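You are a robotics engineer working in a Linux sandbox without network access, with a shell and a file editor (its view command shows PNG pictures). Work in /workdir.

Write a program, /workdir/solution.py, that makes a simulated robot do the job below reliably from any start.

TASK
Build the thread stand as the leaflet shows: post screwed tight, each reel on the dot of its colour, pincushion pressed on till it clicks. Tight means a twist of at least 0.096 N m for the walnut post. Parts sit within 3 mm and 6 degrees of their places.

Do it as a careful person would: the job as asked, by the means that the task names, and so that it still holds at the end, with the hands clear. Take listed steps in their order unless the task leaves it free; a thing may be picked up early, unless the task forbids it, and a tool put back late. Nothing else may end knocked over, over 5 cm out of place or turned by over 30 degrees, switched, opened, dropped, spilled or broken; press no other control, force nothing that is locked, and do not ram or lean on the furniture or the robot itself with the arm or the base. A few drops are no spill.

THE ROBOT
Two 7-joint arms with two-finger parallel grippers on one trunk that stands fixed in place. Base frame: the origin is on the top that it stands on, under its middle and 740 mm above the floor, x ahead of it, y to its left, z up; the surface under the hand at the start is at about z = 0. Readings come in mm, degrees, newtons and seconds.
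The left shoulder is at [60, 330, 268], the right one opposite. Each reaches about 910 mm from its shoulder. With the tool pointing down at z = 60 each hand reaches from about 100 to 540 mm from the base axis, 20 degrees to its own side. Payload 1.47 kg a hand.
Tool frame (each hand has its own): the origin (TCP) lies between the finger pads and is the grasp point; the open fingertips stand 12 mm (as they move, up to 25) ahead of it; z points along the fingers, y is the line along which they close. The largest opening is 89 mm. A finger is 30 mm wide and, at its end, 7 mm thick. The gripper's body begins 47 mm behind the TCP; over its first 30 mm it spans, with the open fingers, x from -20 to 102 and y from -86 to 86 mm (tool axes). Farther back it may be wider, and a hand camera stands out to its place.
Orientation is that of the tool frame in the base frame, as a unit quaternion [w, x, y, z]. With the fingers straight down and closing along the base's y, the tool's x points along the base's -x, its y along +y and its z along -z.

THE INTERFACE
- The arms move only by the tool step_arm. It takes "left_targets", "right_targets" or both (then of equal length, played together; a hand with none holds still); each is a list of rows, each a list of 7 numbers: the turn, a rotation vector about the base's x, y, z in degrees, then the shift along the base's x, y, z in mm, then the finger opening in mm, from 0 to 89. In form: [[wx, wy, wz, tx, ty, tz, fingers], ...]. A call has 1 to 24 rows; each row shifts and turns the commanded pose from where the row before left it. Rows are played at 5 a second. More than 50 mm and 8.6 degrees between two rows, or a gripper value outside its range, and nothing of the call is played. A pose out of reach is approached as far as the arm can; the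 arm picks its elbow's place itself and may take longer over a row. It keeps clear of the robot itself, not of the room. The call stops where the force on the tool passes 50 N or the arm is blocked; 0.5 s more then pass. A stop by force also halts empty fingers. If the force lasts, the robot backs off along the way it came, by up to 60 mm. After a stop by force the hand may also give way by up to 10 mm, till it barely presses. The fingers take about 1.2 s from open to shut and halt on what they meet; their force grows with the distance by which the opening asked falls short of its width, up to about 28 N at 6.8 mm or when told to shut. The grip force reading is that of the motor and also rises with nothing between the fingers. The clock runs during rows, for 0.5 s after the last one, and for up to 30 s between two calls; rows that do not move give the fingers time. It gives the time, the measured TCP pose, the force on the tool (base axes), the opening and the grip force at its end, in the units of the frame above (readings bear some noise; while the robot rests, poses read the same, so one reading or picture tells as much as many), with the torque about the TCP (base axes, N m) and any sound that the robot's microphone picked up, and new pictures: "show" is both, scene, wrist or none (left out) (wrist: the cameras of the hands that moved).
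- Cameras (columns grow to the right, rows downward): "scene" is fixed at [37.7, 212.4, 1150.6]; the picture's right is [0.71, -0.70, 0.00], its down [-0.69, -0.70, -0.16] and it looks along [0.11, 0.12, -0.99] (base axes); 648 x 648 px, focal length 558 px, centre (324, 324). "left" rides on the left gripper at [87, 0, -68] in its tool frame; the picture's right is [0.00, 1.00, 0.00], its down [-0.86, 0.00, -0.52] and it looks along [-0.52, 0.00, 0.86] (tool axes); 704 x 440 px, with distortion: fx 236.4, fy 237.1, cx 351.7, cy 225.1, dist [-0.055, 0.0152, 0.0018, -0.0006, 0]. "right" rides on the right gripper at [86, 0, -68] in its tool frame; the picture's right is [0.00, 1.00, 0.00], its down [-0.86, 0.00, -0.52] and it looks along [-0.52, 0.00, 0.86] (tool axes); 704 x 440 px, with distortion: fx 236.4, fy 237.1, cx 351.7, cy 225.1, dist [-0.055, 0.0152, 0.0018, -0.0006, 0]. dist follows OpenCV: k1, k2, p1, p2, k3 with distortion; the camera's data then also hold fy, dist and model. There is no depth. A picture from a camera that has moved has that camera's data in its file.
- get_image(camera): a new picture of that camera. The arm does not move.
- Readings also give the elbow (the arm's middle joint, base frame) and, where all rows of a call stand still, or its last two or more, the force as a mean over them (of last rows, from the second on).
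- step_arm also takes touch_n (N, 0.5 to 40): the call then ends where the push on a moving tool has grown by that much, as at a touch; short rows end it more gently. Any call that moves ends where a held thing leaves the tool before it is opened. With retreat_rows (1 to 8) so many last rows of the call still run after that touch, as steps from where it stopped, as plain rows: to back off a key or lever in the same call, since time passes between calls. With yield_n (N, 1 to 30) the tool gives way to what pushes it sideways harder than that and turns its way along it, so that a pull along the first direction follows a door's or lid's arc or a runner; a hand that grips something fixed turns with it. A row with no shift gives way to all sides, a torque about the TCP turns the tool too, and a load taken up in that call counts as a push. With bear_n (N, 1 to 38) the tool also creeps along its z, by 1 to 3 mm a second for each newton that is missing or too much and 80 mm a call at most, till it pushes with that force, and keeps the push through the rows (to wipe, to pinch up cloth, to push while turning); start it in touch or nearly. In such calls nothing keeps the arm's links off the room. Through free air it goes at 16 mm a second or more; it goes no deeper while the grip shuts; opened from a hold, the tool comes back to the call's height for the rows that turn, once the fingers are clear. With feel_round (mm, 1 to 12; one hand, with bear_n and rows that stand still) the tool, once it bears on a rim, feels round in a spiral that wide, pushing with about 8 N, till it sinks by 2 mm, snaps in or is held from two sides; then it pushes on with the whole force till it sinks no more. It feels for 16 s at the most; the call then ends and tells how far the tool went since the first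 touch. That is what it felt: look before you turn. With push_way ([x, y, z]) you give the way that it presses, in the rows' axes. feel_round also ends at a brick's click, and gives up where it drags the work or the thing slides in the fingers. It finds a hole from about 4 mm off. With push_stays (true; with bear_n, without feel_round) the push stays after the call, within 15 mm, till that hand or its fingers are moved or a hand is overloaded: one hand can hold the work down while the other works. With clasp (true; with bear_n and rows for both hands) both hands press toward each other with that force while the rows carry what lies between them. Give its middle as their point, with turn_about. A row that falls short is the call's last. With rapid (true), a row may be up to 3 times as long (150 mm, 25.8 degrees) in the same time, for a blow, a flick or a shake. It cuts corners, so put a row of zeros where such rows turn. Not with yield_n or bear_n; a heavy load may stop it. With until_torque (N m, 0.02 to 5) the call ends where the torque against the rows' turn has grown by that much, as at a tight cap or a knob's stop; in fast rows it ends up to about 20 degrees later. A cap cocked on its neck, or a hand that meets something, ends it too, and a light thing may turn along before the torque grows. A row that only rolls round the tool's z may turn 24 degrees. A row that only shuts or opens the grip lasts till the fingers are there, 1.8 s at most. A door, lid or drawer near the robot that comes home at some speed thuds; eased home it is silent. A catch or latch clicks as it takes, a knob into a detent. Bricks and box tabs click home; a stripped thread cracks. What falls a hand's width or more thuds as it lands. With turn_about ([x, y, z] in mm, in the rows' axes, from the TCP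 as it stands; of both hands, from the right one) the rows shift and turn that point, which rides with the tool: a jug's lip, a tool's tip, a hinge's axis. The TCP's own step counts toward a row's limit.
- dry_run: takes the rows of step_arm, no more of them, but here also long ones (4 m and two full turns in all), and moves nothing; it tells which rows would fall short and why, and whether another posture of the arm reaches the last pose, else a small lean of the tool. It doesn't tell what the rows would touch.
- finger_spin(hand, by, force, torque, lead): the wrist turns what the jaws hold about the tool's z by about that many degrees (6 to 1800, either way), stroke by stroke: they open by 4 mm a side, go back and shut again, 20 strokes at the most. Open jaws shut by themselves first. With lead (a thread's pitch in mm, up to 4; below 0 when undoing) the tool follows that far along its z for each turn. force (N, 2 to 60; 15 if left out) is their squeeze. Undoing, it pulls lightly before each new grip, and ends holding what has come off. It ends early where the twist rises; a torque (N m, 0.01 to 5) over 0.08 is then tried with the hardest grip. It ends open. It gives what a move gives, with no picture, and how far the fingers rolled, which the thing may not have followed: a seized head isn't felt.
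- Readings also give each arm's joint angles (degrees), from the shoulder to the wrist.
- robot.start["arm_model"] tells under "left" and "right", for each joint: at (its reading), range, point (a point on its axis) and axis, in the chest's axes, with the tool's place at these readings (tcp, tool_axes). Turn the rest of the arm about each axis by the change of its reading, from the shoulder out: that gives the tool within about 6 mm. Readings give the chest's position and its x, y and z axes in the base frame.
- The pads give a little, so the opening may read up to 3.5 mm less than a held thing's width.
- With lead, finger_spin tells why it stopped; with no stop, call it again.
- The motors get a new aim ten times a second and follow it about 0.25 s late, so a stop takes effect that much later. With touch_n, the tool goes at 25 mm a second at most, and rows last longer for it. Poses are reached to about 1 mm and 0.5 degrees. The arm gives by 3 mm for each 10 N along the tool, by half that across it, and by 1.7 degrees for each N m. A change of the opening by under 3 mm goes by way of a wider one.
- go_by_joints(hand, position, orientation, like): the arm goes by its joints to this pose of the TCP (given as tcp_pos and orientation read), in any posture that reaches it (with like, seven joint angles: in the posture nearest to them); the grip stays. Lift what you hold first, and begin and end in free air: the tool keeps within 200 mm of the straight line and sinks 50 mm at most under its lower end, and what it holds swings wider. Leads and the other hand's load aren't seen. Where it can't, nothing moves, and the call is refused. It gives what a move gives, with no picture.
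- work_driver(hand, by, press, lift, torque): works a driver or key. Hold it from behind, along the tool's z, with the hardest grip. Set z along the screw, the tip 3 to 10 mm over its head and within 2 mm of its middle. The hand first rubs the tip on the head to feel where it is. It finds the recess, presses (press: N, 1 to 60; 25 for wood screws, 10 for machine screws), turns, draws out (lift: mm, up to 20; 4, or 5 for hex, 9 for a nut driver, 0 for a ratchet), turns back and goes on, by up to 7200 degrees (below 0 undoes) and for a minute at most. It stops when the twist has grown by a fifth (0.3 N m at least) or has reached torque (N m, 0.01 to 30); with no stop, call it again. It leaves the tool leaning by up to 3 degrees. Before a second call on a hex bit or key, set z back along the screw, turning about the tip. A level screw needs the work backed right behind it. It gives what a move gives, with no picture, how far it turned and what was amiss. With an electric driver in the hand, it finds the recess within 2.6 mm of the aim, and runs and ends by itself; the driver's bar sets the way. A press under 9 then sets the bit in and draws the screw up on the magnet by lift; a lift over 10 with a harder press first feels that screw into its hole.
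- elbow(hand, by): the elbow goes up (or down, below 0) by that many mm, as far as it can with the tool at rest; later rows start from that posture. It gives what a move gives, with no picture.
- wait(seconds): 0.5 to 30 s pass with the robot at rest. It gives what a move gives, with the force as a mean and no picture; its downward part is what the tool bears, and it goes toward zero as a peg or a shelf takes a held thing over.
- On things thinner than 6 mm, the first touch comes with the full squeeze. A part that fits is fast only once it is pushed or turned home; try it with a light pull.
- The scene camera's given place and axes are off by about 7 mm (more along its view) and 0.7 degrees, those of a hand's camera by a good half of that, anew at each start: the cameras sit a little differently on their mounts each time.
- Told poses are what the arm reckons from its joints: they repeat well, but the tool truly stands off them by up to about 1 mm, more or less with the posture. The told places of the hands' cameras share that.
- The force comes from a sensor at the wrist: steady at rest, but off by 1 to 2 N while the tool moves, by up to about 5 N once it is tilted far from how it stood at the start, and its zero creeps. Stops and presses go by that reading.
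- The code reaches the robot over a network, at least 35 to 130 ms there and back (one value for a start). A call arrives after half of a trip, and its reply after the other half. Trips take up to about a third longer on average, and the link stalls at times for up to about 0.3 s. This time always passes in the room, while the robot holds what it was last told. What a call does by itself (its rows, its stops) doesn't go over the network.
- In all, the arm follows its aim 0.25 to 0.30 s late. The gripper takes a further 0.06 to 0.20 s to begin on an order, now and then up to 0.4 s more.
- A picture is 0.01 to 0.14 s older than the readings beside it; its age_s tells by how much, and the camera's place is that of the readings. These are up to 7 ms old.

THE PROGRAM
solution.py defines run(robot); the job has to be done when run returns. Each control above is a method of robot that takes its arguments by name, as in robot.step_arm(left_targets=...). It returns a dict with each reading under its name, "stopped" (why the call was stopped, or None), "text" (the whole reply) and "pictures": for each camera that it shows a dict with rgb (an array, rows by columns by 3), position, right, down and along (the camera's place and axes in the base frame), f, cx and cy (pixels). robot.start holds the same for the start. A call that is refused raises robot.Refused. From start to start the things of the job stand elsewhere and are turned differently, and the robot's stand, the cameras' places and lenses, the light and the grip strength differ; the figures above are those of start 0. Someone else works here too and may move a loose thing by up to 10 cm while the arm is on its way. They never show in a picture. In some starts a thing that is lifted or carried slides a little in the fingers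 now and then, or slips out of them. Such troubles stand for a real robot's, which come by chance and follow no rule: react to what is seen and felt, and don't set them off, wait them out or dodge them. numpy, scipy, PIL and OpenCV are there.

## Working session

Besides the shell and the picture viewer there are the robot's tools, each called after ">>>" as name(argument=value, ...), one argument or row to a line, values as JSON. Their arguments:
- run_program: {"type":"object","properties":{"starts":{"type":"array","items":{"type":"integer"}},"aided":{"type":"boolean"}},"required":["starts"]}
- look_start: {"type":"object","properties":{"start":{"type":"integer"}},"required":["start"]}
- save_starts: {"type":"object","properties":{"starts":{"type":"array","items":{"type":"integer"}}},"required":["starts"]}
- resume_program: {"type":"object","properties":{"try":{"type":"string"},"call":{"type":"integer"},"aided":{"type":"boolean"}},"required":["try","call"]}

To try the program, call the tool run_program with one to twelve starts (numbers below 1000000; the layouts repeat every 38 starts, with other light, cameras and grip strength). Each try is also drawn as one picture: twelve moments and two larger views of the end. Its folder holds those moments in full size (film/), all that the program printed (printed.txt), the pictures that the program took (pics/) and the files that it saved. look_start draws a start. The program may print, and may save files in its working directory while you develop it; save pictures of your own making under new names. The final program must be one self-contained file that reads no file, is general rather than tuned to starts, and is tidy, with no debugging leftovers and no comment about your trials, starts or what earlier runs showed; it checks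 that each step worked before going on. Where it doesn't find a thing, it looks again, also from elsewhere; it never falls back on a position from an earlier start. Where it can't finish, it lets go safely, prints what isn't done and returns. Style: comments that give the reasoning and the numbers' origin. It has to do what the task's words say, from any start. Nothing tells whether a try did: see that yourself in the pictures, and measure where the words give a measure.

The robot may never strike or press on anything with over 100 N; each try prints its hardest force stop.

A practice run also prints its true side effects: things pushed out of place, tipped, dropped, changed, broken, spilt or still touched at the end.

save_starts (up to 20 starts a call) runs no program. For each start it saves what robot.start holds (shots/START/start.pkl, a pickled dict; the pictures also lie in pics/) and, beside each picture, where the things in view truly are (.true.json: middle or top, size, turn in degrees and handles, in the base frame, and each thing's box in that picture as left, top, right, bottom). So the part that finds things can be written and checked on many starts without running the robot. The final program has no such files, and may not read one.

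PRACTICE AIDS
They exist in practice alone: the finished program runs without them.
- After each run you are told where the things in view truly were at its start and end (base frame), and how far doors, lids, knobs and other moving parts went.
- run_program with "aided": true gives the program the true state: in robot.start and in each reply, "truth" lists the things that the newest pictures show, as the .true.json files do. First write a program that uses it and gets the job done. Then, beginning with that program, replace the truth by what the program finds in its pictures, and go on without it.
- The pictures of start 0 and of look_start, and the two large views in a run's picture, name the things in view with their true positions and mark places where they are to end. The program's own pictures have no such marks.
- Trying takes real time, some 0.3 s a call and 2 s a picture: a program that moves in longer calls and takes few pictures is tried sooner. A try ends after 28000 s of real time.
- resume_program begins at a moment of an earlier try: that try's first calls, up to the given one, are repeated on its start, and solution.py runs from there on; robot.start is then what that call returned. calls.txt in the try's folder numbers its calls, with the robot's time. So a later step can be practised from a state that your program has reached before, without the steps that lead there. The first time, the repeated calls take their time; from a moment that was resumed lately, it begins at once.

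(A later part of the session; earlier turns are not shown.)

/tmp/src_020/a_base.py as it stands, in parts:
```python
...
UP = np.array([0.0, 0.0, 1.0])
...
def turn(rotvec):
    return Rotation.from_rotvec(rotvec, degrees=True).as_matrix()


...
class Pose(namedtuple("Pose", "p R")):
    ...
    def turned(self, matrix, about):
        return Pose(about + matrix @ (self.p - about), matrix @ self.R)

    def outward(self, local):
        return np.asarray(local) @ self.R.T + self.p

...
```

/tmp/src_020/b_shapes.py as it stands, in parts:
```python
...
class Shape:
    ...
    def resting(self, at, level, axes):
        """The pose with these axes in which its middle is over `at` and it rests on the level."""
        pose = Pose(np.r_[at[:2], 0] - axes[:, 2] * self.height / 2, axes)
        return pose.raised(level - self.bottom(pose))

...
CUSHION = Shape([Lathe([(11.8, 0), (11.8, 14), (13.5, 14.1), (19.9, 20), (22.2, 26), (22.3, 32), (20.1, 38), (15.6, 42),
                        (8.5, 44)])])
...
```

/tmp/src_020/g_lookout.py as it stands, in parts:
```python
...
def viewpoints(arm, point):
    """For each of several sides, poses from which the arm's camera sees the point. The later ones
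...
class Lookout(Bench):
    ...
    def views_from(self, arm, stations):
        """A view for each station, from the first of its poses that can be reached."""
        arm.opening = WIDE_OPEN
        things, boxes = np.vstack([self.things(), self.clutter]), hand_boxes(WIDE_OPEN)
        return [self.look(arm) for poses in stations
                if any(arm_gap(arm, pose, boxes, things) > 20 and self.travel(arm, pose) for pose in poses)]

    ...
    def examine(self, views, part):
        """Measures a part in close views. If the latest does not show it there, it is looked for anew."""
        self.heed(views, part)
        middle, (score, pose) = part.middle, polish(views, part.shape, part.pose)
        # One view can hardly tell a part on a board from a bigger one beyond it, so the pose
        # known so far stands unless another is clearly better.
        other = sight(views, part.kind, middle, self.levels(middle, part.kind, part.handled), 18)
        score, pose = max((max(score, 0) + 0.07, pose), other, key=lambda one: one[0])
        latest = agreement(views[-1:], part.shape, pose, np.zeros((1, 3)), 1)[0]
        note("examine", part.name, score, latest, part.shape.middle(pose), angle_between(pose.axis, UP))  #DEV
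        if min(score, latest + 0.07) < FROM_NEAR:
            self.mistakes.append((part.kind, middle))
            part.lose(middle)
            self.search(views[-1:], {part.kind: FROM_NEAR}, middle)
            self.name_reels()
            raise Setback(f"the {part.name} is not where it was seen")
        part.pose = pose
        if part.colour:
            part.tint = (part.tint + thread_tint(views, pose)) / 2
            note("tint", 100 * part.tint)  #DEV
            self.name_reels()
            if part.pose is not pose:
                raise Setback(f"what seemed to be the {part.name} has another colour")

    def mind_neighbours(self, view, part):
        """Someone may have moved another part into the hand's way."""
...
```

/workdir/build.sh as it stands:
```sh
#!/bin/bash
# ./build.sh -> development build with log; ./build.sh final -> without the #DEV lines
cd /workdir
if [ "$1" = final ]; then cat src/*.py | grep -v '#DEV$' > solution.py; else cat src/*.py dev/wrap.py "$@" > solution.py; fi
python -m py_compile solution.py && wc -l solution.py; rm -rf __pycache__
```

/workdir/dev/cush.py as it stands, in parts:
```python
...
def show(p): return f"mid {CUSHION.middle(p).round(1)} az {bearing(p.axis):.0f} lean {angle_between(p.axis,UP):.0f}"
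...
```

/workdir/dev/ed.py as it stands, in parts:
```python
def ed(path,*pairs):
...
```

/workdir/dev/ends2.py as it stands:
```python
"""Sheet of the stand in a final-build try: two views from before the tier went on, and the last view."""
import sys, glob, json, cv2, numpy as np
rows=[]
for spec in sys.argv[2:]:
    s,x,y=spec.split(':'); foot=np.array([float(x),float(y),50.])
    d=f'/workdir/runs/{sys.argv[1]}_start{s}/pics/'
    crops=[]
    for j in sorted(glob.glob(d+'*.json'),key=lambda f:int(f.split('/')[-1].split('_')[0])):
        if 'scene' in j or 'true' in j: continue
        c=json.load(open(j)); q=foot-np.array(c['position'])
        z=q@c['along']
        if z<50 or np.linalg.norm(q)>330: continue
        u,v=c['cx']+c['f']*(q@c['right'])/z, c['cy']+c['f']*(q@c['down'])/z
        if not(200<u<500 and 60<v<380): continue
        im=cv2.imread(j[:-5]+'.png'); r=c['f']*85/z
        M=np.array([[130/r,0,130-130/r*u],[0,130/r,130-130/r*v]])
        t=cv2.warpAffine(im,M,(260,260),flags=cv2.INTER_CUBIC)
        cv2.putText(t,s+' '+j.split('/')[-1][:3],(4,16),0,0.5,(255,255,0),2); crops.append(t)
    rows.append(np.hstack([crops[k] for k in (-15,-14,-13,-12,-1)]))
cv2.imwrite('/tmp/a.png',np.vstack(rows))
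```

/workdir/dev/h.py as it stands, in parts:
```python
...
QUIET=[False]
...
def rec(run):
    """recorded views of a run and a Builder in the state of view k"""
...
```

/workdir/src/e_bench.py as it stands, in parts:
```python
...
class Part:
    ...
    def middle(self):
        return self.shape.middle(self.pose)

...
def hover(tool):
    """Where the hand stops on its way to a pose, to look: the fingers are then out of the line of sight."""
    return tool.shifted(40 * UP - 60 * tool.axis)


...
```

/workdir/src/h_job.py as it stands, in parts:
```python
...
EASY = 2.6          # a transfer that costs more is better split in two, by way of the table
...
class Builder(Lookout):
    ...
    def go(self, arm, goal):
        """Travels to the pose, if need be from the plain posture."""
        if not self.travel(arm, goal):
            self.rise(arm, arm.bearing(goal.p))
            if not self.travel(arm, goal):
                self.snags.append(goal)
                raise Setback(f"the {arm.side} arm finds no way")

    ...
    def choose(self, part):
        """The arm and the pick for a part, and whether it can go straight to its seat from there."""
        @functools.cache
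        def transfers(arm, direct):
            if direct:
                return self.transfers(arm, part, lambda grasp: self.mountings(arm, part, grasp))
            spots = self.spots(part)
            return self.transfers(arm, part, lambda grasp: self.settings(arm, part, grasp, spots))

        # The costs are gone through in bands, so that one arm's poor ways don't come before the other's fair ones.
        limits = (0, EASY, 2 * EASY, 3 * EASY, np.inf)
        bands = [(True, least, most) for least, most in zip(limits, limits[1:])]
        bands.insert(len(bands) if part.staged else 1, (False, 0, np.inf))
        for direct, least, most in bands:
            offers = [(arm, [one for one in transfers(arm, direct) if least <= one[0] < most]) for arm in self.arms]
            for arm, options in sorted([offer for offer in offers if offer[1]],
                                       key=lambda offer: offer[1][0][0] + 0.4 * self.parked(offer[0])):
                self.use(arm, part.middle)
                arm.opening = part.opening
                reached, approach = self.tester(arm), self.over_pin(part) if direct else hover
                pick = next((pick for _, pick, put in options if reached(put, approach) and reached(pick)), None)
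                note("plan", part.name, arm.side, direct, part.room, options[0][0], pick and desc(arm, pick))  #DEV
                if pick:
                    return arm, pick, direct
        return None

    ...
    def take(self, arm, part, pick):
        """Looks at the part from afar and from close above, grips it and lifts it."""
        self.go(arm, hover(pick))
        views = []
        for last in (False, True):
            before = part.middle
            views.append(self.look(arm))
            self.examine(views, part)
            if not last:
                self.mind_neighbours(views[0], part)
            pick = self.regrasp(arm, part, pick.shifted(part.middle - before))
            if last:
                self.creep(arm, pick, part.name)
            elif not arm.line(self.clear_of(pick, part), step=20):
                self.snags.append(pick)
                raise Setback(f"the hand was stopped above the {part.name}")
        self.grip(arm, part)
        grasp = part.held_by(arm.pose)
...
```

```bash
cd /workdir; cat > /tmp/e.py <<'EOF'
from ed import ed
ed('h_job.py',
'''        bands.insert(len(bands) if part.staged else 1, (False, 0, np.inf))
''',
'''        bands.insert(len(bands) if part.staged else 1, (False, 0, np.inf))
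        if part is self.cushion and part.lean > 30:
            # Held end on, it would not show whether it is askew in the fingers, so it is stood up first.
            bands.insert(0, (False, 0, 2 * EASY))
''',
'''        self.go(arm, hover(pick))
        views = []
        for last in (False, True):
''',
'''        # Only its collar shows how the pincushion lies, and from one side that may be hidden behind it.
        views = self.views_from(arm, viewpoints(arm, part.middle)) if part is self.cushion else []
        arm.opening = part.opening
        self.go(arm, hover(pick))
        for last in (False, True):
''',
'self.mind_neighbours(views[0], part)', 'self.mind_neighbours(views[-1], part)')
ed('g_lookout.py',
'''        # One view can hardly tell a part on a board from a bigger one beyond it, so the pose
        # known so far stands unless another is clearly better.
''',
'''        # Views from one side can hardly tell a part on a board from a bigger one beyond it, so the
        # pose known so far then stands unless another is clearly better.
''',
'max((max(score, 0) + 0.07, pose), other, key=lambda one: one[0])',
'max((max(score, 0) + 0.07 * (len(views) < 4), pose), other, key=lambda one: one[0])')
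EOF
cd dev; PYTHONPATH=. python /tmp/e.py; grep -n "pincushion is not where" ../runs/*/log.txt | head
cat > cush2.py <<'EOF'
from cush import *
import time
QUIET[0]=True
for run,rnd,close in (('019_start180',range(99,104),(104,105)),('019_start180',range(109,114),(114,115)),('023_start253',range(120,125),(125,126))):
    B,at,D=rec(run)
    V=[at(k,False) for k in rnd]; C=[at(k,False) for k in close]; at(close[1]); good=B.cushion.pose; mid=CUSHION.middle(good)
    print(run,'ref',show(good))
    priors={f'az{d:+}':good.turned(turn(d*UP),good.outward([0,0,29])) for d in (0,-12,12,-28,28,60)}
    priors['upright']=CUSHION.resting(good.outward([0,0,29]),0,np.eye(3))
    for name,q in priors.items():
        B.cushion.pose=q; t=time.time()
        try:
            B.examine(V+C[:1],B.cushion); a=show(B.cushion.pose); B.examine(V+C,B.cushion); print('  ',name,a,'|',show(B.cushion.pose),f'{time.time()-t:.1f}s')
        except Setback as e: print('  ',name,e)
EOF
python cush2.py
cd ../runs/027_start492933/pics; python - <<'EOF'
import cv2, numpy as np, glob
fs=sorted([f for f in glob.glob('*.png') if 470<=int(f.split('_')[0])<=510], key=lambda f:int(f.split('_')[0]))[-9:]
ts=[]
for f in fs:
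    im=cv2.imread(f)[0:400,120:580].copy(); cv2.putText(im,f,(4,18),0,0.6,(255,255,0),2); ts.append(im)
ts+=[ts[0]*0]*(9-len(ts))
cv2.imwrite('/tmp/a.png',np.vstack([np.hstack(ts[k:k+3]) for k in (0,3,6)]))
EOF
```

```text
019_start180 ref mid [ 321.2 -150.8   19.1] az -0 lean 71
   az+0 mid [ 321.1 -150.7   18.5] az 1 lean 70 | mid [ 321.  -150.7   19.3] az 0 lean 69 3.2s
   az-12 mid [ 321.1 -150.7   18.5] az 1 lean 70 | mid [ 321.  -150.7   19.3] az 0 lean 69 2.7s
   az+12 mid [ 321.1 -150.7   18.5] az 0 lean 70 | mid [ 321.1 -150.7   19.3] az 0 lean 69 2.7s
   az-28 mid [ 321.1 -150.7   18.5] az 1 lean 70 | mid [ 321.  -150.7   19.3] az 0 lean 69 2.6s
   az+28 mid [ 321.1 -150.7   18.5] az 1 lean 70 | mid [ 321.1 -150.7   19.3] az 0 lean 69 2.2s
   az+60 mid [ 321.1 -150.7   18.5] az 0 lean 70 | mid [ 321.1 -150.7   19.3] az 0 lean 69 1.8s
   upright mid [ 321.1 -150.7   18.5] az 1 lean 70 | mid [ 321.  -150.7   19.3] az 0 lean 69 1.9s
019_start180 ref mid [376.   27.8  18.1] az 95 lean 66
   az+0 mid [375.7  28.5  18.8] az 96 lean 66 | mid [375.7  28.4  19. ] az 96 lean 67 1.7s
   az-12 mid [375.7  28.5  18.8] az 96 lean 66 | mid [375.7  28.4  19. ] az 96 lean 67 1.3s
   az+12 mid [375.7  28.5  18.8] az 96 lean 66 | mid [375.7  28.4  19. ] az 96 lean 67 1.4s
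   az-28 mid [375.7  28.5  18.9] az 96 lean 66 | mid [375.7  28.4  19. ] az 96 lean 67 1.3s
   az+28 mid [375.7  28.5  18.9] az 96 lean 66 | mid [375.7  28.4  19. ] az 96 lean 67 1.3s
   az+60 mid [375.7  28.5  18.8] az 96 lean 66 | mid [375.7  28.4  19. ] az 96 lean 67 1.6s
   upright mid [375.7  28.5  18.8] az 96 lean 66 | mid [375.7  28.4  19. ] az 96 lean 67 1.4s
023_start253 ref mid [ 269.4 -614.6   19. ] az 3 lean 71
   az+0 mid [ 269.4 -614.9   18.5] az 3 lean 70 | mid [ 269.4 -614.8   18.9] az 3 lean 68 2.7s
   az-12 mid [ 269.4 -614.9   18.5] az 3 lean 70 | mid [ 269.4 -614.8   18.9] az 3 lean 68 2.6s
   az+12 mid [ 269.5 -614.9   18.5] az 3 lean 70 | mid [ 269.4 -614.8   18.8] az 3 lean 68 1.9s
   az-28 mid [ 269.4 -614.9   18.4] az 3 lean 70 | mid [ 269.4 -614.8   18.9] az 3 lean 68 2.2s
   az+28 mid [ 269.4 -614.9   18.4] az 3 lean 70 | mid [ 269.4 -614.8   18.9] az 3 lean 68 1.7s
   az+60 mid [ 269.4 -614.9   18.5] az 2 lean 70 | mid [ 269.4 -614.8   18.9] az 3 lean 68 1.9s
   upright mid [ 269.4 -614.9   18.5] az 3 lean 70 | mid [ 269.4 -614.8   19. ] az 3 lean 68 2.6s
```

View /tmp/a.png

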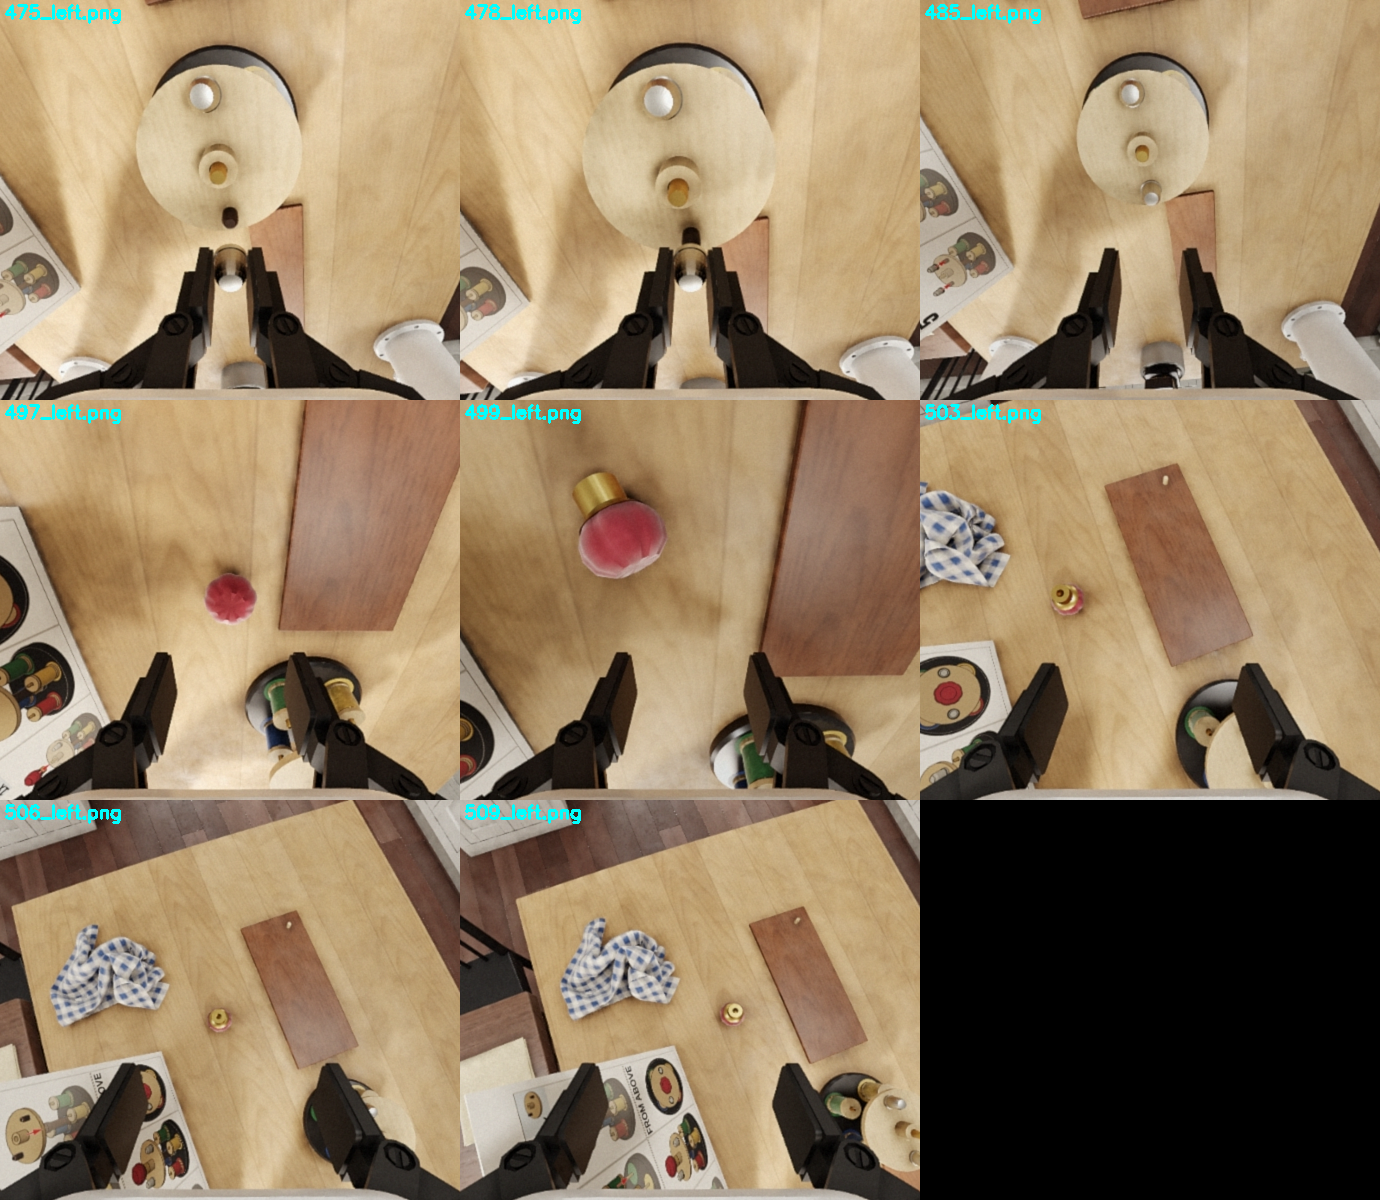

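```bash
cd /workdir/dev; timeout 200 python fake.py 35 2>&1 | tail -4 | cut -c1-160; timeout 200 python fake.py 28 2>&1 | tail -4 | cut -c1-160; cd ..; ./build.sh final; grep -c -E "note\(|DEV" solution.py; awk 'length>120' solution.py | wc -l; diff /tmp/sol_final_1.py solution.py; cp solution.py /tmp/sol_final_2.py
```

```text
plan thimble left True 16.00 1.04 r547 roll111 t0
mount thimble r545 roll44 t0
plan pincushion left True 16.00 0.29 r657 roll26 t0
mount pincushion r575 roll41 t0
plan pincushion right False 16.00 2.08 r318 roll78 t-10
set down pincushion r369 roll53 t60 [388.1 -160.6 38.2]
plan pincushion right True 16.00 0.29 r376 roll-29 t0
mount pincushion r576 roll-68 t0
2085 solution.py
0
0
1582,1583c1582,1583
<         # One view can hardly tell a part on a board from a bigger one beyond it, so the pose
<         # known so far stands unless another is clearly better.
---
>         # Views from one side can hardly tell a part on a board from a bigger one beyond it, so the
>         # pose known so far then stands unless another is clearly better.
1585c1585
<         score, pose = max((max(score, 0) + 0.07, pose), other, key=lambda one: one[0])
---
>         score, pose = max((max(score, 0) + 0.07 * (len(views) < 4), pose), other, key=lambda one: one[0])
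1745a1746,1748
>         if part is self.cushion and part.lean > 30:
>             # Held end on, it would not show whether it is askew in the fingers, so it is stood up first.
>             bands.insert(0, (False, 0, 2 * EASY))
1786a1790,1792
>         # Only its collar shows how the pincushion lies, and from one side that may be hidden behind it.
>         views = self.views_from(arm, viewpoints(arm, part.middle)) if part is self.cushion else []
>         arm.opening = part.opening
1788d1793
<         views = []
1794c1799
<                 self.mind_neighbours(views[0], part)
---
>                 self.mind_neighbours(views[-1], part)
```

>>> run_program(
  starts=[492933,635540,596651,203656,380676,751807],
)

```text
start 492933: the program ran to its end; ended at 927 s after 554 calls; force stops 0; side effects: none; picture: runs/028_start492933/film.png
truly, at the start (base frame, mm): iron stand foot middle [492.0, -50.0, 33.0], turned 0.0 degrees; cotton reel middle [109.0, 123.0, 21.0], turned -8.0 degrees; cotton reel middle [342.0, -2.0, 21.0], turned -7.0 degrees; cotton reel middle [269.0, 3.0, 21.0], turned -69.0 degrees; cotton reel middle [163.0, -102.0, 29.0], turned -117.0 degrees; round tier middle [820.0, 12.0, 19.0], turned -89.0 degrees; steel thimble middle [132.0, -29.0, 11.0], turned 141.0 degrees; steel thimble middle [66.0, -212.0, 11.0], turned 80.0 degrees; walnut post middle [875.0, -99.0, 64.0], turned 0.0 degrees; pincushion middle [652.0, 45.0, 22.0], turned -13.0 degrees; thread stand leaflet middle [515.0, 312.0, 133.0], turned 1.0 degrees; spool board middle [220.0, -95.0, 4.0], turned 0.0 degrees
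truly, at the end (base frame, mm): iron stand foot middle [492.0, -50.0, 33.0], turned 0.0 degrees; cotton reel middle [458.0, -84.0, 37.0], turned -69.0 degrees; cotton reel middle [526.0, -84.0, 37.0], turned -101.0 degrees; cotton reel middle [526.0, -17.0, 37.0], turned -89.0 degrees; cotton reel middle [458.0, -17.0, 37.0], turned -6.0 degrees; round tier middle [493.0, -50.0, 109.0], turned 1.0 degrees; steel thimble middle [533.0, -50.0, 114.0], turned 131.0 degrees; steel thimble middle [452.0, -51.0, 114.0], turned -14.0 degrees; walnut post middle [492.0, -50.0, 78.0], turned 74.0 degrees; pincushion middle [492.0, -50.0, 143.0], turned -13.0 degrees
the right arm stopped on its way: stopped in row 9 (right hand): the held thing left the tool; the commanded pose is now the measured one; trying again
the green reel is not where it was seen; trying again
The thread stand is built.

start 635540: the program ran to its end; ended at 796 s after 496 calls; force stops 0; side effects: none; picture: runs/028_start635540/film.png
truly, at the start (base frame, mm): iron stand foot middle [277.0, 204.0, 33.0], turned -87.0 degrees; cotton reel middle [281.0, 360.0, 21.0], turned -159.0 degrees; cotton reel middle [345.0, 439.0, 21.0], turned -130.0 degrees; cotton reel middle [311.0, 563.0, 21.0], turned -31.0 degrees; cotton reel middle [90.0, 203.0, 21.0], turned -17.0 degrees; round tier middle [231.0, 30.0, 21.0], turned -90.0 degrees; steel thimble middle [20.0, 544.0, 11.0], turned -166.0 degrees; steel thimble middle [16.0, 585.0, 11.0], turned -142.0 degrees; walnut post middle [201.0, -175.0, 64.0], turned -90.0 degrees; pincushion middle [320.0, -151.0, 19.0], turned 25.0 degrees; gingham napkin middle [559.0, -197.0, 20.0], its own corners [[464.0, -145.0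, 1.0], [502.0, -244.0, 1.0], [565.0, -322.0, 1.0], [677.0, -142.0, 2.0]], 23% lying open; tier board middle [231.0, -55.0, 10.0], turned -90.0 degrees; thread stand leaflet middle [623.0, 301.0, 133.0], turned -90.0 degrees; spool board middle [205.0, 480.0, 4.0], turned -90.0 degrees
truly, at the end (base frame, mm): iron stand foot middle [277.0, 204.0, 33.0], turned -87.0 degrees; cotton reel middle [241.0, 236.0, 37.0], turned -3.0 degrees; cotton reel middle [245.0, 168.0, 37.0], turned 110.0 degrees; cotton reel middle [312.0, 172.0, 37.0], turned -90.0 degrees; cotton reel middle [309.0, 239.0, 37.0], turned 68.0 degrees; round tier middle [277.0, 204.0, 109.0], turned -87.0 degrees; steel thimble middle [275.0, 245.0, 114.0], turned -171.0 degrees; steel thimble middle [279.0, 163.0, 114.0], turned 72.0 degrees; walnut post middle [277.0, 204.0, 78.0], turned -85.0 degrees; pincushion middle [277.0, 204.0, 143.0], turned 9.0 degrees
the green reel is not where it was seen; trying again
The thread stand is built.

start 596651: the program ran to its end; ended at 840 s after 585 calls; force stops 0; side effects: none; picture: runs/028_start596651/film.png
truly, at the start (base frame, mm): iron stand foot middle [195.0, 150.0, 33.0], turned -90.0 degrees; cotton reel middle [144.0, 567.0, 29.0], turned -17.0 degrees; cotton reel middle [-13.0, 524.0, 21.0], turned 160.0 degrees; cotton reel middle [324.0, 676.0, 21.0], turned 104.0 degrees; cotton reel middle [312.0, 438.0, 21.0], turned 54.0 degrees; round tier middle [181.0, -20.0, 21.0], turned -90.0 degrees; steel thimble middle [233.0, 360.0, 11.0], turned 90.0 degrees; steel thimble middle [286.0, 360.0, 11.0], turned 64.0 degrees; walnut post middle [151.0, -225.0, 64.0], turned -90.0 degrees; pincushion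 middle [223.0, -292.0, 22.0], turned 99.0 degrees; thread stand leaflet middle [558.0, 129.0, 133.0], turned -92.0 degrees; gingham napkin middle [509.0, -247.0, 20.0], its own corners [[414.0, -195.0, 1.0], [452.0, -293.0, 1.0], [515.0, -372.0, 1.0], [627.0, -192.0, 2.0]], 23% lying open; tier board middle [181.0, -105.0, 10.0], turned -90.0 degrees
truly, at the end (base frame, mm): iron stand foot middle [195.0, 150.0, 33.0], turned -90.0 degrees; cotton reel middle [161.0, 116.0, 37.0], turned 38.0 degrees; cotton reel middle [229.0, 117.0, 37.0], turned 35.0 degrees; cotton reel middle [228.0, 184.0, 37.0], turned 64.0 degrees; round tier middle [195.0, 151.0, 109.0], turned -89.0 degrees; steel thimble middle [195.0, 110.0, 114.0], turned 85.0 degrees; steel thimble middle [195.0, 191.0, 114.0], turned 129.0 degrees; pincushion middle [195.0, 150.0, 143.0], turned 100.0 degrees
the yellow reel is not where it was seen; trying again
The thread stand is built.

start 203656: the program ran to its end; ended at 944 s after 603 calls; force stops 0; side effects: none; picture: runs/028_start203656/film.png
truly, at the start (base frame, mm): iron stand foot middle [255.0, -198.0, 33.0], turned -91.0 degrees; cotton reel middle [339.0, -64.0, 21.0], turned -38.0 degrees; cotton reel middle [49.0, 189.0, 21.0], turned 56.0 degrees; cotton reel middle [216.0, 178.0, 29.0], turned 118.0 degrees; cotton reel middle [348.0, 187.0, 21.0], turned 112.0 degrees; round tier middle [231.0, -370.0, 21.0], turned -90.0 degrees; steel thimble middle [107.0, 187.0, 11.0], turned -93.0 degrees; steel thimble middle [158.0, 184.0, 11.0], turned 38.0 degrees; walnut post middle [201.0, -575.0, 64.0], turned -90.0 degrees; pincushion middle [89.0, -636.0, 22.0], turned -100.0 degrees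; thread stand leaflet middle [605.0, -252.0, 133.0], turned -90.0 degrees; tier board middle [231.0, -455.0, 10.0], turned -90.0 degrees; gingham napkin middle [559.0, -597.0, 20.0], its own corners [[464.0, -545.0, 1.0], [502.0, -644.0, 1.0], [565.0, -722.0, 1.0], [677.0, -542.0, 2.0]], 23% lying open; spool board middle [205.0, 80.0, 4.0], turned -90.0 degrees
truly, at the end (base frame, mm): iron stand foot middle [255.0, -198.0, 33.0], turned -91.0 degrees; cotton reel middle [222.0, -164.0, 37.0], turned 72.0 degrees; cotton reel middle [221.0, -231.0, 37.0], turned -64.0 degrees; cotton reel middle [289.0, -164.0, 37.0], turned 121.0 degrees; round tier middle [255.0, -197.0, 109.0], turned -91.0 degrees; steel thimble middle [254.0, -238.0, 114.0], turned -148.0 degrees; steel thimble middle [255.0, -157.0, 114.0], turned 127.0 degrees; walnut post middle [255.0, -198.0, 78.0], turned -89.0 degrees; pincushion middle [255.0, -198.0, 143.0], turned -100.0 degrees
the right arm stopped on its way: stopped in row 12 (right hand): the held thing left the tool; the commanded pose is now the measured one; trying again
the left arm stopped on its way: stopped in row 1 (left hand): the held thing left the tool; the commanded pose is now the measured one; trying again
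The thread stand is built.

start 380676: the program ran to its end; ended at 680 s after 415 calls; force stops 0; side effects: none; picture: runs/028_start380676/film.png
truly, at the start (base frame, mm): iron stand foot middle [290.0, 209.0, 33.0], turned -90.0 degrees; cotton reel middle [73.0, 624.0, 21.0], turned -112.0 degrees; cotton reel middle [187.0, 583.0, 29.0], turned -40.0 degrees; cotton reel middle [353.0, 389.0, 21.0], turned -153.0 degrees; cotton reel middle [302.0, 638.0, 21.0], turned 123.0 degrees; round tier middle [307.0, -119.0, 19.0], turned -90.0 degrees; steel thimble middle [131.0, 637.0, 11.0], turned 92.0 degrees; steel thimble middle [377.0, 464.0, 11.0], turned 141.0 degrees; walnut post middle [201.0, -175.0, 64.0], turned -90.0 degrees; pincushion middle [256.0, -256.0, 22.0], turned -13.0 degrees; thread stand leaflet middle [604.0, 216.0, 133.0], turned -87.0 degrees; tier board middle [231.0, -55.0, 10.0], turned -90.0 degrees; spool board middle [205.0, 480.0, 4.0], turned -90.0 degrees; gingham napkin middle [559.0, -197.0, 20.0], its own corners [[464.0, -145.0, 1.0], [502.0, -244.0, 1.0], [565.0, -322.0, 1.0], [677.0, -142.0, 2.0]], 23% lying open
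truly, at the end (base frame, mm): iron stand foot middle [290.0, 209.0, 33.0], turned -90.0 degrees; cotton reel middle [324.0, 175.0, 37.0], turned 137.0 degrees; cotton reel middle [324.0, 242.0, 37.0], turned 142.0 degrees; round tier middle [290.0, 208.0, 109.0], turned -89.0 degrees; steel thimble middle [291.0, 166.0, 114.0], turned 162.0 degrees; steel thimble middle [290.0, 249.0, 114.0], turned 69.0 degrees; pincushion middle [290.0, 209.0, 143.0], turned -13.0 degrees
the blue reel is not where it was seen; trying again
The thread stand is built.

start 751807: the simulator could not run this start; take another
```

```bash
cd /workdir; sed -i 's/(-15,-14,-13,-12,-1)/(-17,-15,-14,-13,-1)/' dev/ends2.py; python dev/ends2.py 028 492933:492:-50 635540:277:204 596651:195:150 203656:255:-198 380676:290:209
```

```text
(no output)
```

View /tmp/a.png

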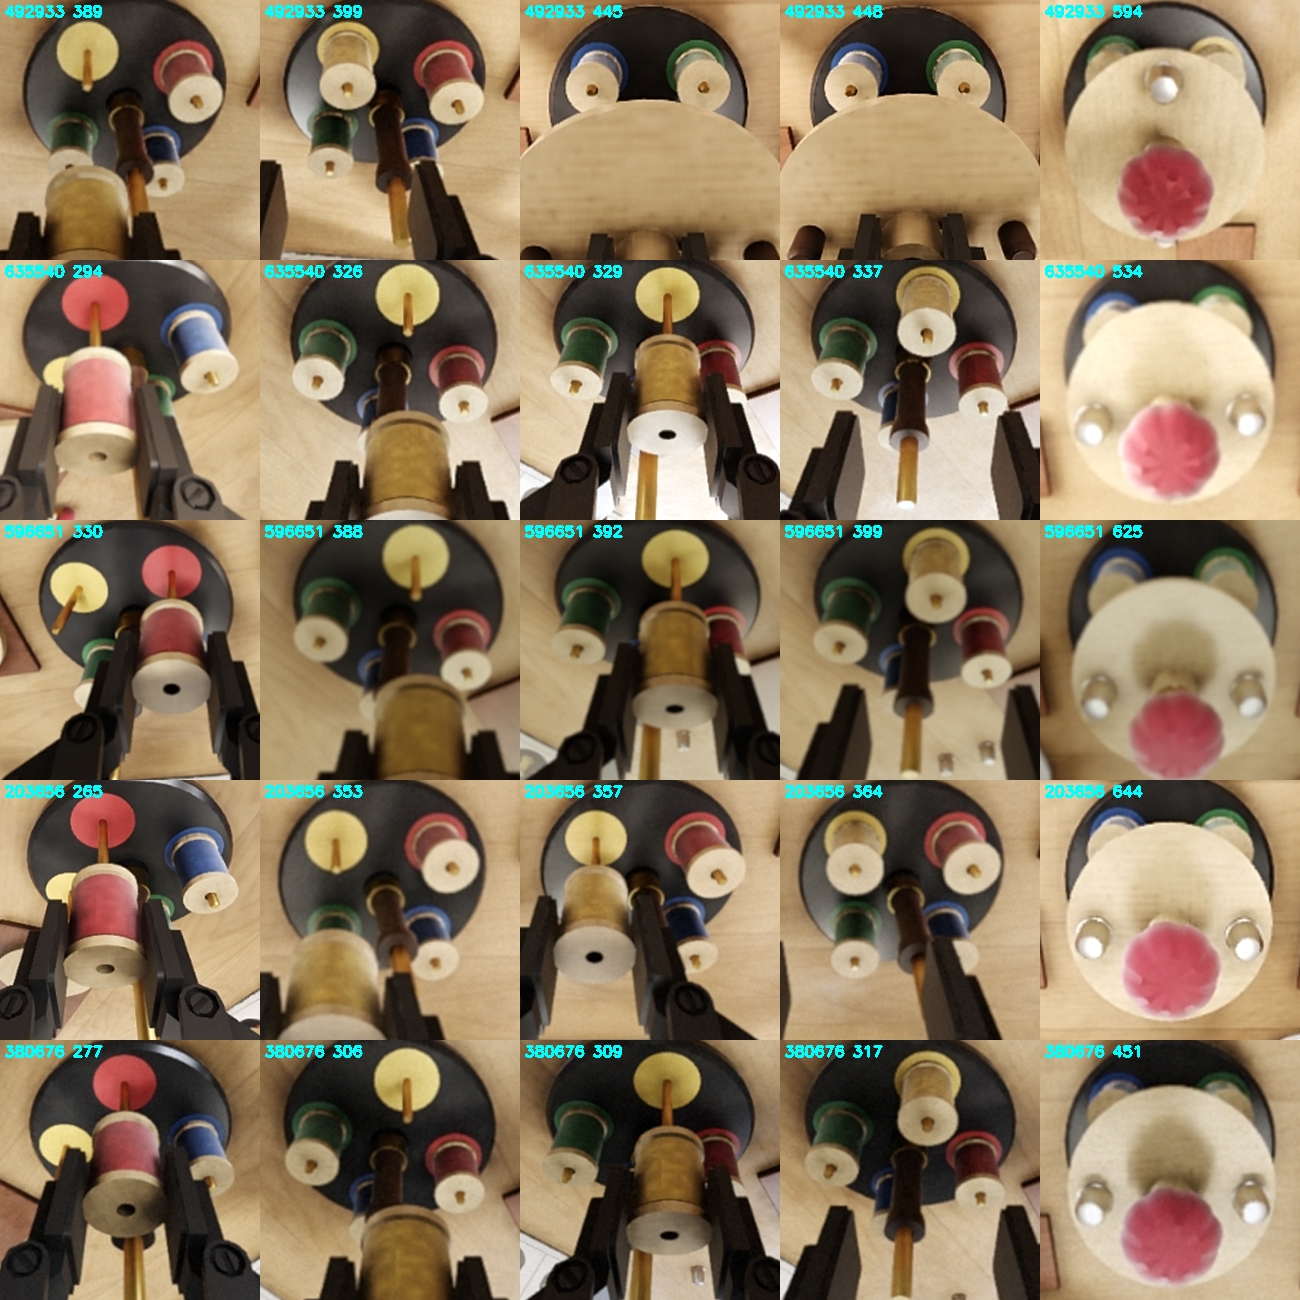

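>>> run_program(
  starts=[414673,330418,106433,500411,314991,591960],
)

```text
start 414673: the program ran to its end; ended at 744 s after 475 calls; force stops 0; side effects: none; picture: runs/029_start414673/film.png
truly, at the start (base frame, mm): iron stand foot middle [195.0, 150.0, 33.0], turned -90.0 degrees; cotton reel middle [297.0, 374.0, 21.0], turned -153.0 degrees; cotton reel middle [236.0, 433.0, 21.0], turned 70.0 degrees; cotton reel middle [156.0, 584.0, 29.0], turned 138.0 degrees; cotton reel middle [274.0, 288.0, 21.0], turned 48.0 degrees; round tier middle [181.0, -20.0, 21.0], turned -90.0 degrees; steel thimble middle [225.0, 294.0, 11.0], turned 178.0 degrees; steel thimble middle [180.0, 501.0, 19.0], turned -169.0 degrees; pincushion middle [218.0, -237.0, 30.0], turned 14.0 degrees; thread stand leaflet middle [555.0, 195.0, 133.0], turned -95.0 degrees; gingham napkin middle [509.0, -247.0, 20.0], its own corners [[415.0, -195.0, 1.0], [452.0, -293.0, 1.0], [515.0, -372.0, 1.0], [627.0, -192.0, 2.0]], 23% lying open; spool board middle [155.0, 430.0, 4.0], turned -90.0 degrees; lunch napkin middle [800.0, -110.0, 12.0], its own corners [[724.0, -33.0, 11.0], [723.0, -40.0, 12.0], [729.0, -38.0, 13.0], [730.0, -37.0, 14.0]], 26% lying open
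truly, at the end (base frame, mm): iron stand foot middle [195.0, 150.0, 33.0], turned -90.0 degrees; cotton reel middle [161.0, 184.0, 37.0], turned 133.0 degrees; cotton reel middle [161.0, 116.0, 37.0], turned -79.0 degrees; cotton reel middle [228.0, 116.0, 37.0], turned 67.0 degrees; cotton reel middle [228.0, 184.0, 37.0], turned 56.0 degrees; round tier middle [195.0, 149.0, 109.0], turned -90.0 degrees; steel thimble middle [195.0, 109.0, 114.0], turned -113.0 degrees; steel thimble middle [195.0, 189.0, 114.0], turned 52.0 degrees; walnut post middle [195.0, 150.0, 78.0], turned -113.0 degrees; pincushion middle [195.0, 150.0, 143.0], turned 14.0 degrees
the green reel is not where it was seen; trying again
The thread stand is built.

start 330418: the program ran to its end; ended at 756 s after 479 calls; force stops 0; side effects: none; picture: runs/029_start330418/film.png
truly, at the start (base frame, mm): iron stand foot middle [195.0, 150.0, 33.0], turned -90.0 degrees; cotton reel middle [284.0, 447.0, 21.0], turned -113.0 degrees; cotton reel middle [195.0, 692.0, 21.0], turned 98.0 degrees; cotton reel middle [33.0, 582.0, 21.0], turned -31.0 degrees; cotton reel middle [268.0, 320.0, 21.0], turned 102.0 degrees; round tier middle [181.0, -20.0, 21.0], turned -90.0 degrees; steel thimble middle [220.0, 318.0, 11.0], turned -60.0 degrees; steel thimble middle [332.0, 386.0, 11.0], turned -34.0 degrees; walnut post middle [151.0, -225.0, 64.0], turned -90.0 degrees; pincushion middle [225.0, -146.0, 30.0], turned 116.0 degrees; thread stand leaflet middle [555.0, 254.0, 133.0], turned -93.0 degrees; gingham napkin middle [509.0, -247.0, 20.0], its own corners [[415.0, -195.0, 1.0], [452.0, -293.0, 1.0], [515.0, -372.0, 1.0], [627.0, -192.0, 2.0]],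 23% lying open; spool board middle [155.0, 430.0, 4.0], turned -90.0 degrees; tier board middle [181.0, -105.0, 10.0], turned -90.0 degrees
truly, at the end (base frame, mm): iron stand foot middle [195.0, 150.0, 33.0], turned -90.0 degrees; cotton reel middle [228.0, 116.0, 37.0], turned -115.0 degrees; cotton reel middle [229.0, 184.0, 37.0], turned 113.0 degrees; round tier middle [195.0, 150.0, 109.0], turned -91.0 degrees; steel thimble middle [195.0, 110.0, 114.0], turned 35.0 degrees; steel thimble middle [195.0, 192.0, 114.0], turned -145.0 degrees; pincushion middle [195.0, 150.0, 143.0], turned 117.0 degrees
The thread stand is built.

start 106433: the program ran to its end; ended at 859 s after 573 calls; force stops 0; side effects: none; picture: runs/029_start106433/film.png
truly, at the start (base frame, mm): iron stand foot middle [245.0, 200.0, 33.0], turned -90.0 degrees; cotton reel middle [321.0, 329.0, 21.0], turned -88.0 degrees; cotton reel middle [176.0, 628.0, 29.0], turned -156.0 degrees; cotton reel middle [302.0, 386.0, 21.0], turned 160.0 degrees; cotton reel middle [75.0, 186.0, 21.0], turned -35.0 degrees; round tier middle [231.0, 30.0, 21.0], turned -90.0 degrees; steel thimble middle [58.0, 584.0, 11.0], turned 52.0 degrees; steel thimble middle [316.0, 495.0, 11.0], turned -160.0 degrees; walnut post middle [201.0, -175.0, 64.0], turned -90.0 degrees; pincushion middle [78.0, -213.0, 22.0], turned 32.0 degrees; thread stand leaflet middle [605.0, 220.0, 133.0], turned -93.0 degrees; gingham napkin middle [559.0, -197.0, 20.0], its own corners [[465.0, -145.0, 1.0], [502.0, -243.0, 1.0], [565.0, -322.0, 1.0], [677.0, -142.0, 2.0]], 23% lying open; tier board middle [231.0, -55.0, 10.0], turned -90.0 degrees; spool board middle [205.0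, 480.0, 4.0], turned -90.0 degrees
truly, at the end (base frame, mm): iron stand foot middle [245.0, 200.0, 33.0], turned -90.0 degrees; cotton reel middle [211.0, 233.0, 37.0], turned -68.0 degrees; cotton reel middle [212.0, 167.0, 37.0], turned 104.0 degrees; cotton reel middle [279.0, 167.0, 37.0], turned 31.0 degrees; cotton reel middle [278.0, 233.0, 37.0], turned 52.0 degrees; round tier middle [245.0, 200.0, 109.0], turned -89.0 degrees; steel thimble middle [246.0, 159.0, 114.0], turned -59.0 degrees; steel thimble middle [244.0, 240.0, 114.0], turned 128.0 degrees; walnut post middle [245.0, 200.0, 78.0], turned 167.0 degrees
the red reel is not where it was seen; trying again
the left arm stopped on its way: stopped in row 16 (left hand): the arm was blocked (arm near the other arm); the commanded pose is now the measured one; trying again
The thread stand is built.

start 500411: the program ran to its end; ended at 739 s after 468 calls; force stops 0; side effects: none; picture: runs/029_start500411/film.png
truly, at the start (base frame, mm): iron stand foot middle [245.0, 200.0, 33.0], turned -90.0 degrees; cotton reel middle [232.0, 652.0, 29.0], turned -115.0 degrees; cotton reel middle [92.0, 543.0, 21.0], turned 180.0 degrees; cotton reel middle [104.0, 236.0, 21.0], turned 79.0 degrees; cotton reel middle [89.0, 651.0, 21.0], turned -45.0 degrees; round tier middle [231.0, 30.0, 21.0], turned -90.0 degrees; steel thimble middle [308.0, 347.0, 11.0], turned 122.0 degrees; steel thimble middle [436.0, 477.0, 11.0], turned -160.0 degrees; walnut post middle [201.0, -175.0, 64.0], turned -90.0 degrees; pincushion middle [317.0, -82.0, 22.0], turned 31.0 degrees; thread stand leaflet middle [617.0, 182.0, 133.0], turned -91.0 degrees; tier board middle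 [231.0, -55.0, 10.0], turned -90.0 degrees; gingham napkin middle [559.0, -197.0, 20.0], its own corners [[464.0, -145.0, 1.0], [502.0, -244.0, 1.0], [565.0, -322.0, 1.0], [677.0, -142.0, 2.0]], 23% lying open; spool board middle [205.0, 480.0, 4.0], turned -90.0 degrees
truly, at the end (base frame, mm): iron stand foot middle [245.0, 200.0, 33.0], turned -90.0 degrees; cotton reel middle [212.0, 234.0, 37.0], turned -104.0 degrees; cotton reel middle [212.0, 166.0, 37.0], turned 19.0 degrees; cotton reel middle [279.0, 167.0, 37.0], turned 58.0 degrees; cotton reel middle [279.0, 234.0, 37.0], turned -25.0 degrees; round tier middle [245.0, 199.0, 109.0], turned -91.0 degrees; steel thimble middle [244.0, 159.0, 114.0], turned 11.0 degrees; steel thimble middle [245.0, 241.0, 114.0], turned 129.0 degrees; pincushion middle [245.0, 200.0, 143.0], turned 31.0 degrees
the hand was stopped on its way to the foot; trying again
the tier is not where it was seen; trying again
The thread stand is built.

start 314991: the program ran to its end; ended at 792 s after 494 calls; force stops 0; side effects: none; picture: runs/029_start314991/film.png
truly, at the start (base frame, mm): iron stand foot middle [245.0, 200.0, 33.0], turned -90.0 degrees; cotton reel middle [369.0, 566.0, 21.0], turned 149.0 degrees; cotton reel middle [195.0, 560.0, 29.0], turned 8.0 degrees; cotton reel middle [12.0, 639.0, 21.0], turned -87.0 degrees; cotton reel middle [390.0, 475.0, 21.0], turned 133.0 degrees; round tier middle [231.0, 30.0, 21.0], turned -90.0 degrees; steel thimble middle [312.0, 614.0, 11.0], turned -40.0 degrees; steel thimble middle [336.0, 435.0, 11.0], turned -110.0 degrees; walnut post middle [201.0, -175.0, 64.0], turned -90.0 degrees; pincushion middle [216.0, -254.0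, 22.0], turned -13.0 degrees; thread stand leaflet middle [612.0, 180.0, 133.0], turned -92.0 degrees; gingham napkin middle [559.0, -197.0, 20.0], its own corners [[465.0, -145.0, 1.0], [502.0, -243.0, 1.0], [565.0, -322.0, 1.0], [677.0, -142.0, 2.0]], 23% lying open; spool board middle [205.0, 480.0, 4.0], turned -90.0 degrees; tier board middle [231.0, -55.0, 10.0], turned -90.0 degrees
truly, at the end (base frame, mm): iron stand foot middle [245.0, 200.0, 33.0], turned -90.0 degrees; cotton reel middle [211.0, 234.0, 37.0], turned -107.0 degrees; cotton reel middle [212.0, 166.0, 37.0], turned -91.0 degrees; cotton reel middle [279.0, 167.0, 37.0], turned -147.0 degrees; cotton reel middle [278.0, 234.0, 37.0], turned 119.0 degrees; round tier middle [245.0, 199.0, 109.0], turned -87.0 degrees; steel thimble middle [243.0, 240.0, 114.0], turned 48.0 degrees; steel thimble middle [247.0, 159.0, 114.0], turned 150.0 degrees; walnut post middle [245.0, 200.0, 78.0], turned -59.0 degrees; pincushion middle [245.0, 200.0, 143.0], turned -13.0 degrees
the post is not seen in its seat; trying again
the blue reel is not where it was seen; trying again
The thread stand is built.

start 591960: the program ran to its end; ended at 799 s after 529 calls; force stops 0; side effects: none; picture: runs/029_start591960/film.png
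truly, at the start (base frame, mm): iron stand foot middle [200.0, 162.0, 33.0], turned -90.0 degrees; cotton reel middle [266.0, 313.0, 21.0], turned 136.0 degrees; cotton reel middle [262.0, 408.0, 21.0], turned -118.0 degrees; cotton reel middle [28.0, 186.0, 21.0], turned 10.0 degrees; cotton reel middle [320.0, 576.0, 21.0], turned -166.0 degrees; round tier middle [181.0, -20.0, 21.0], turned -90.0 degrees; steel thimble middle [38.0, 567.0, 11.0], turned -180.0 degrees; steel thimble middle [171.0, 489.0, 19.0], turned 48.0 degrees; walnut post middle [151.0, -225.0, 64.0], turned -90.0 degrees; pincushion middle [55.0, -142.0, 22.0], turned -74.0 degrees; thread stand leaflet middle [566.0, 134.0, 133.0], turned -92.0 degrees; tier board middle [181.0, -105.0, 10.0], turned -90.0 degrees; spool board middle [155.0, 430.0, 4.0], turned -90.0 degrees; gingham napkin middle [509.0, -247.0, 20.0], its own corners [[415.0, -195.0, 1.0], [452.0, -293.0, 1.0], [515.0, -372.0, 1.0], [627.0, -192.0, 2.0]], 23% lying open
truly, at the end (base frame, mm): iron stand foot middle [200.0, 163.0, 33.0], turned -90.0 degrees; cotton reel middle [167.0, 197.0, 37.0], turned 133.0 degrees; cotton reel middle [167.0, 129.0, 37.0], turned 122.0 degrees; cotton reel middle [234.0, 129.0, 37.0], turned 123.0 degrees; cotton reel middle [233.0, 196.0, 37.0], turned -155.0 degrees; round tier middle [201.0, 162.0, 109.0], turned 91.0 degrees; steel thimble middle [201.0, 122.0, 114.0], turned 70.0 degrees; steel thimble middle [200.0, 202.0, 114.0], turned -54.0 degrees; walnut post middle [200.0, 163.0, 78.0], turned -95.0 degrees; pincushion middle [200.0, 163.0, 143.0], turned -28.0 degrees
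the green reel is not held so that it can be put on; trying again
The thread stand is built.
```

```bash
cd /workdir; sed -i 's/(-17,-15,-14,-13,-1)/(-16,-15,-14,-13,-1)/' dev/ends2.py; python dev/ends2.py 029 414673:195:150 330418:195:150 106433:245:200 500411:245:200 314991:245:200 591960:200:163; cat runs/02[89]_start*/printed.txt | sort | uniq -c | cut -c1-170; cmp solution.py /tmp/sol_final_2.py && echo same
```

```text
     11 The thread stand is built.
      2 the blue reel is not where it was seen; trying again
      1 the green reel is not held so that it can be put on; trying again
      3 the green reel is not where it was seen; trying again
      1 the hand was stopped on its way to the foot; trying again
      1 the left arm stopped on its way: stopped in row 1 (left hand): the held thing left the tool; the commanded pose is now the measured one; trying again
      1 the left arm stopped on its way: stopped in row 16 (left hand): the arm was blocked (arm near the other arm); the commanded pose is now the measured one; trying a
      1 the post is not seen in its seat; trying again
      1 the red reel is not where it was seen; trying again
      1 the right arm stopped on its way: stopped in row 12 (right hand): the held thing left the tool; the commanded pose is now the measured one; trying again
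      1 the right arm stopped on its way: stopped in row 9 (right hand): the held thing left the tool; the commanded pose is now the measured one; trying again
      1 the tier is not where it was seen; trying again
      1 the yellow reel is not where it was seen; trying again
same
```

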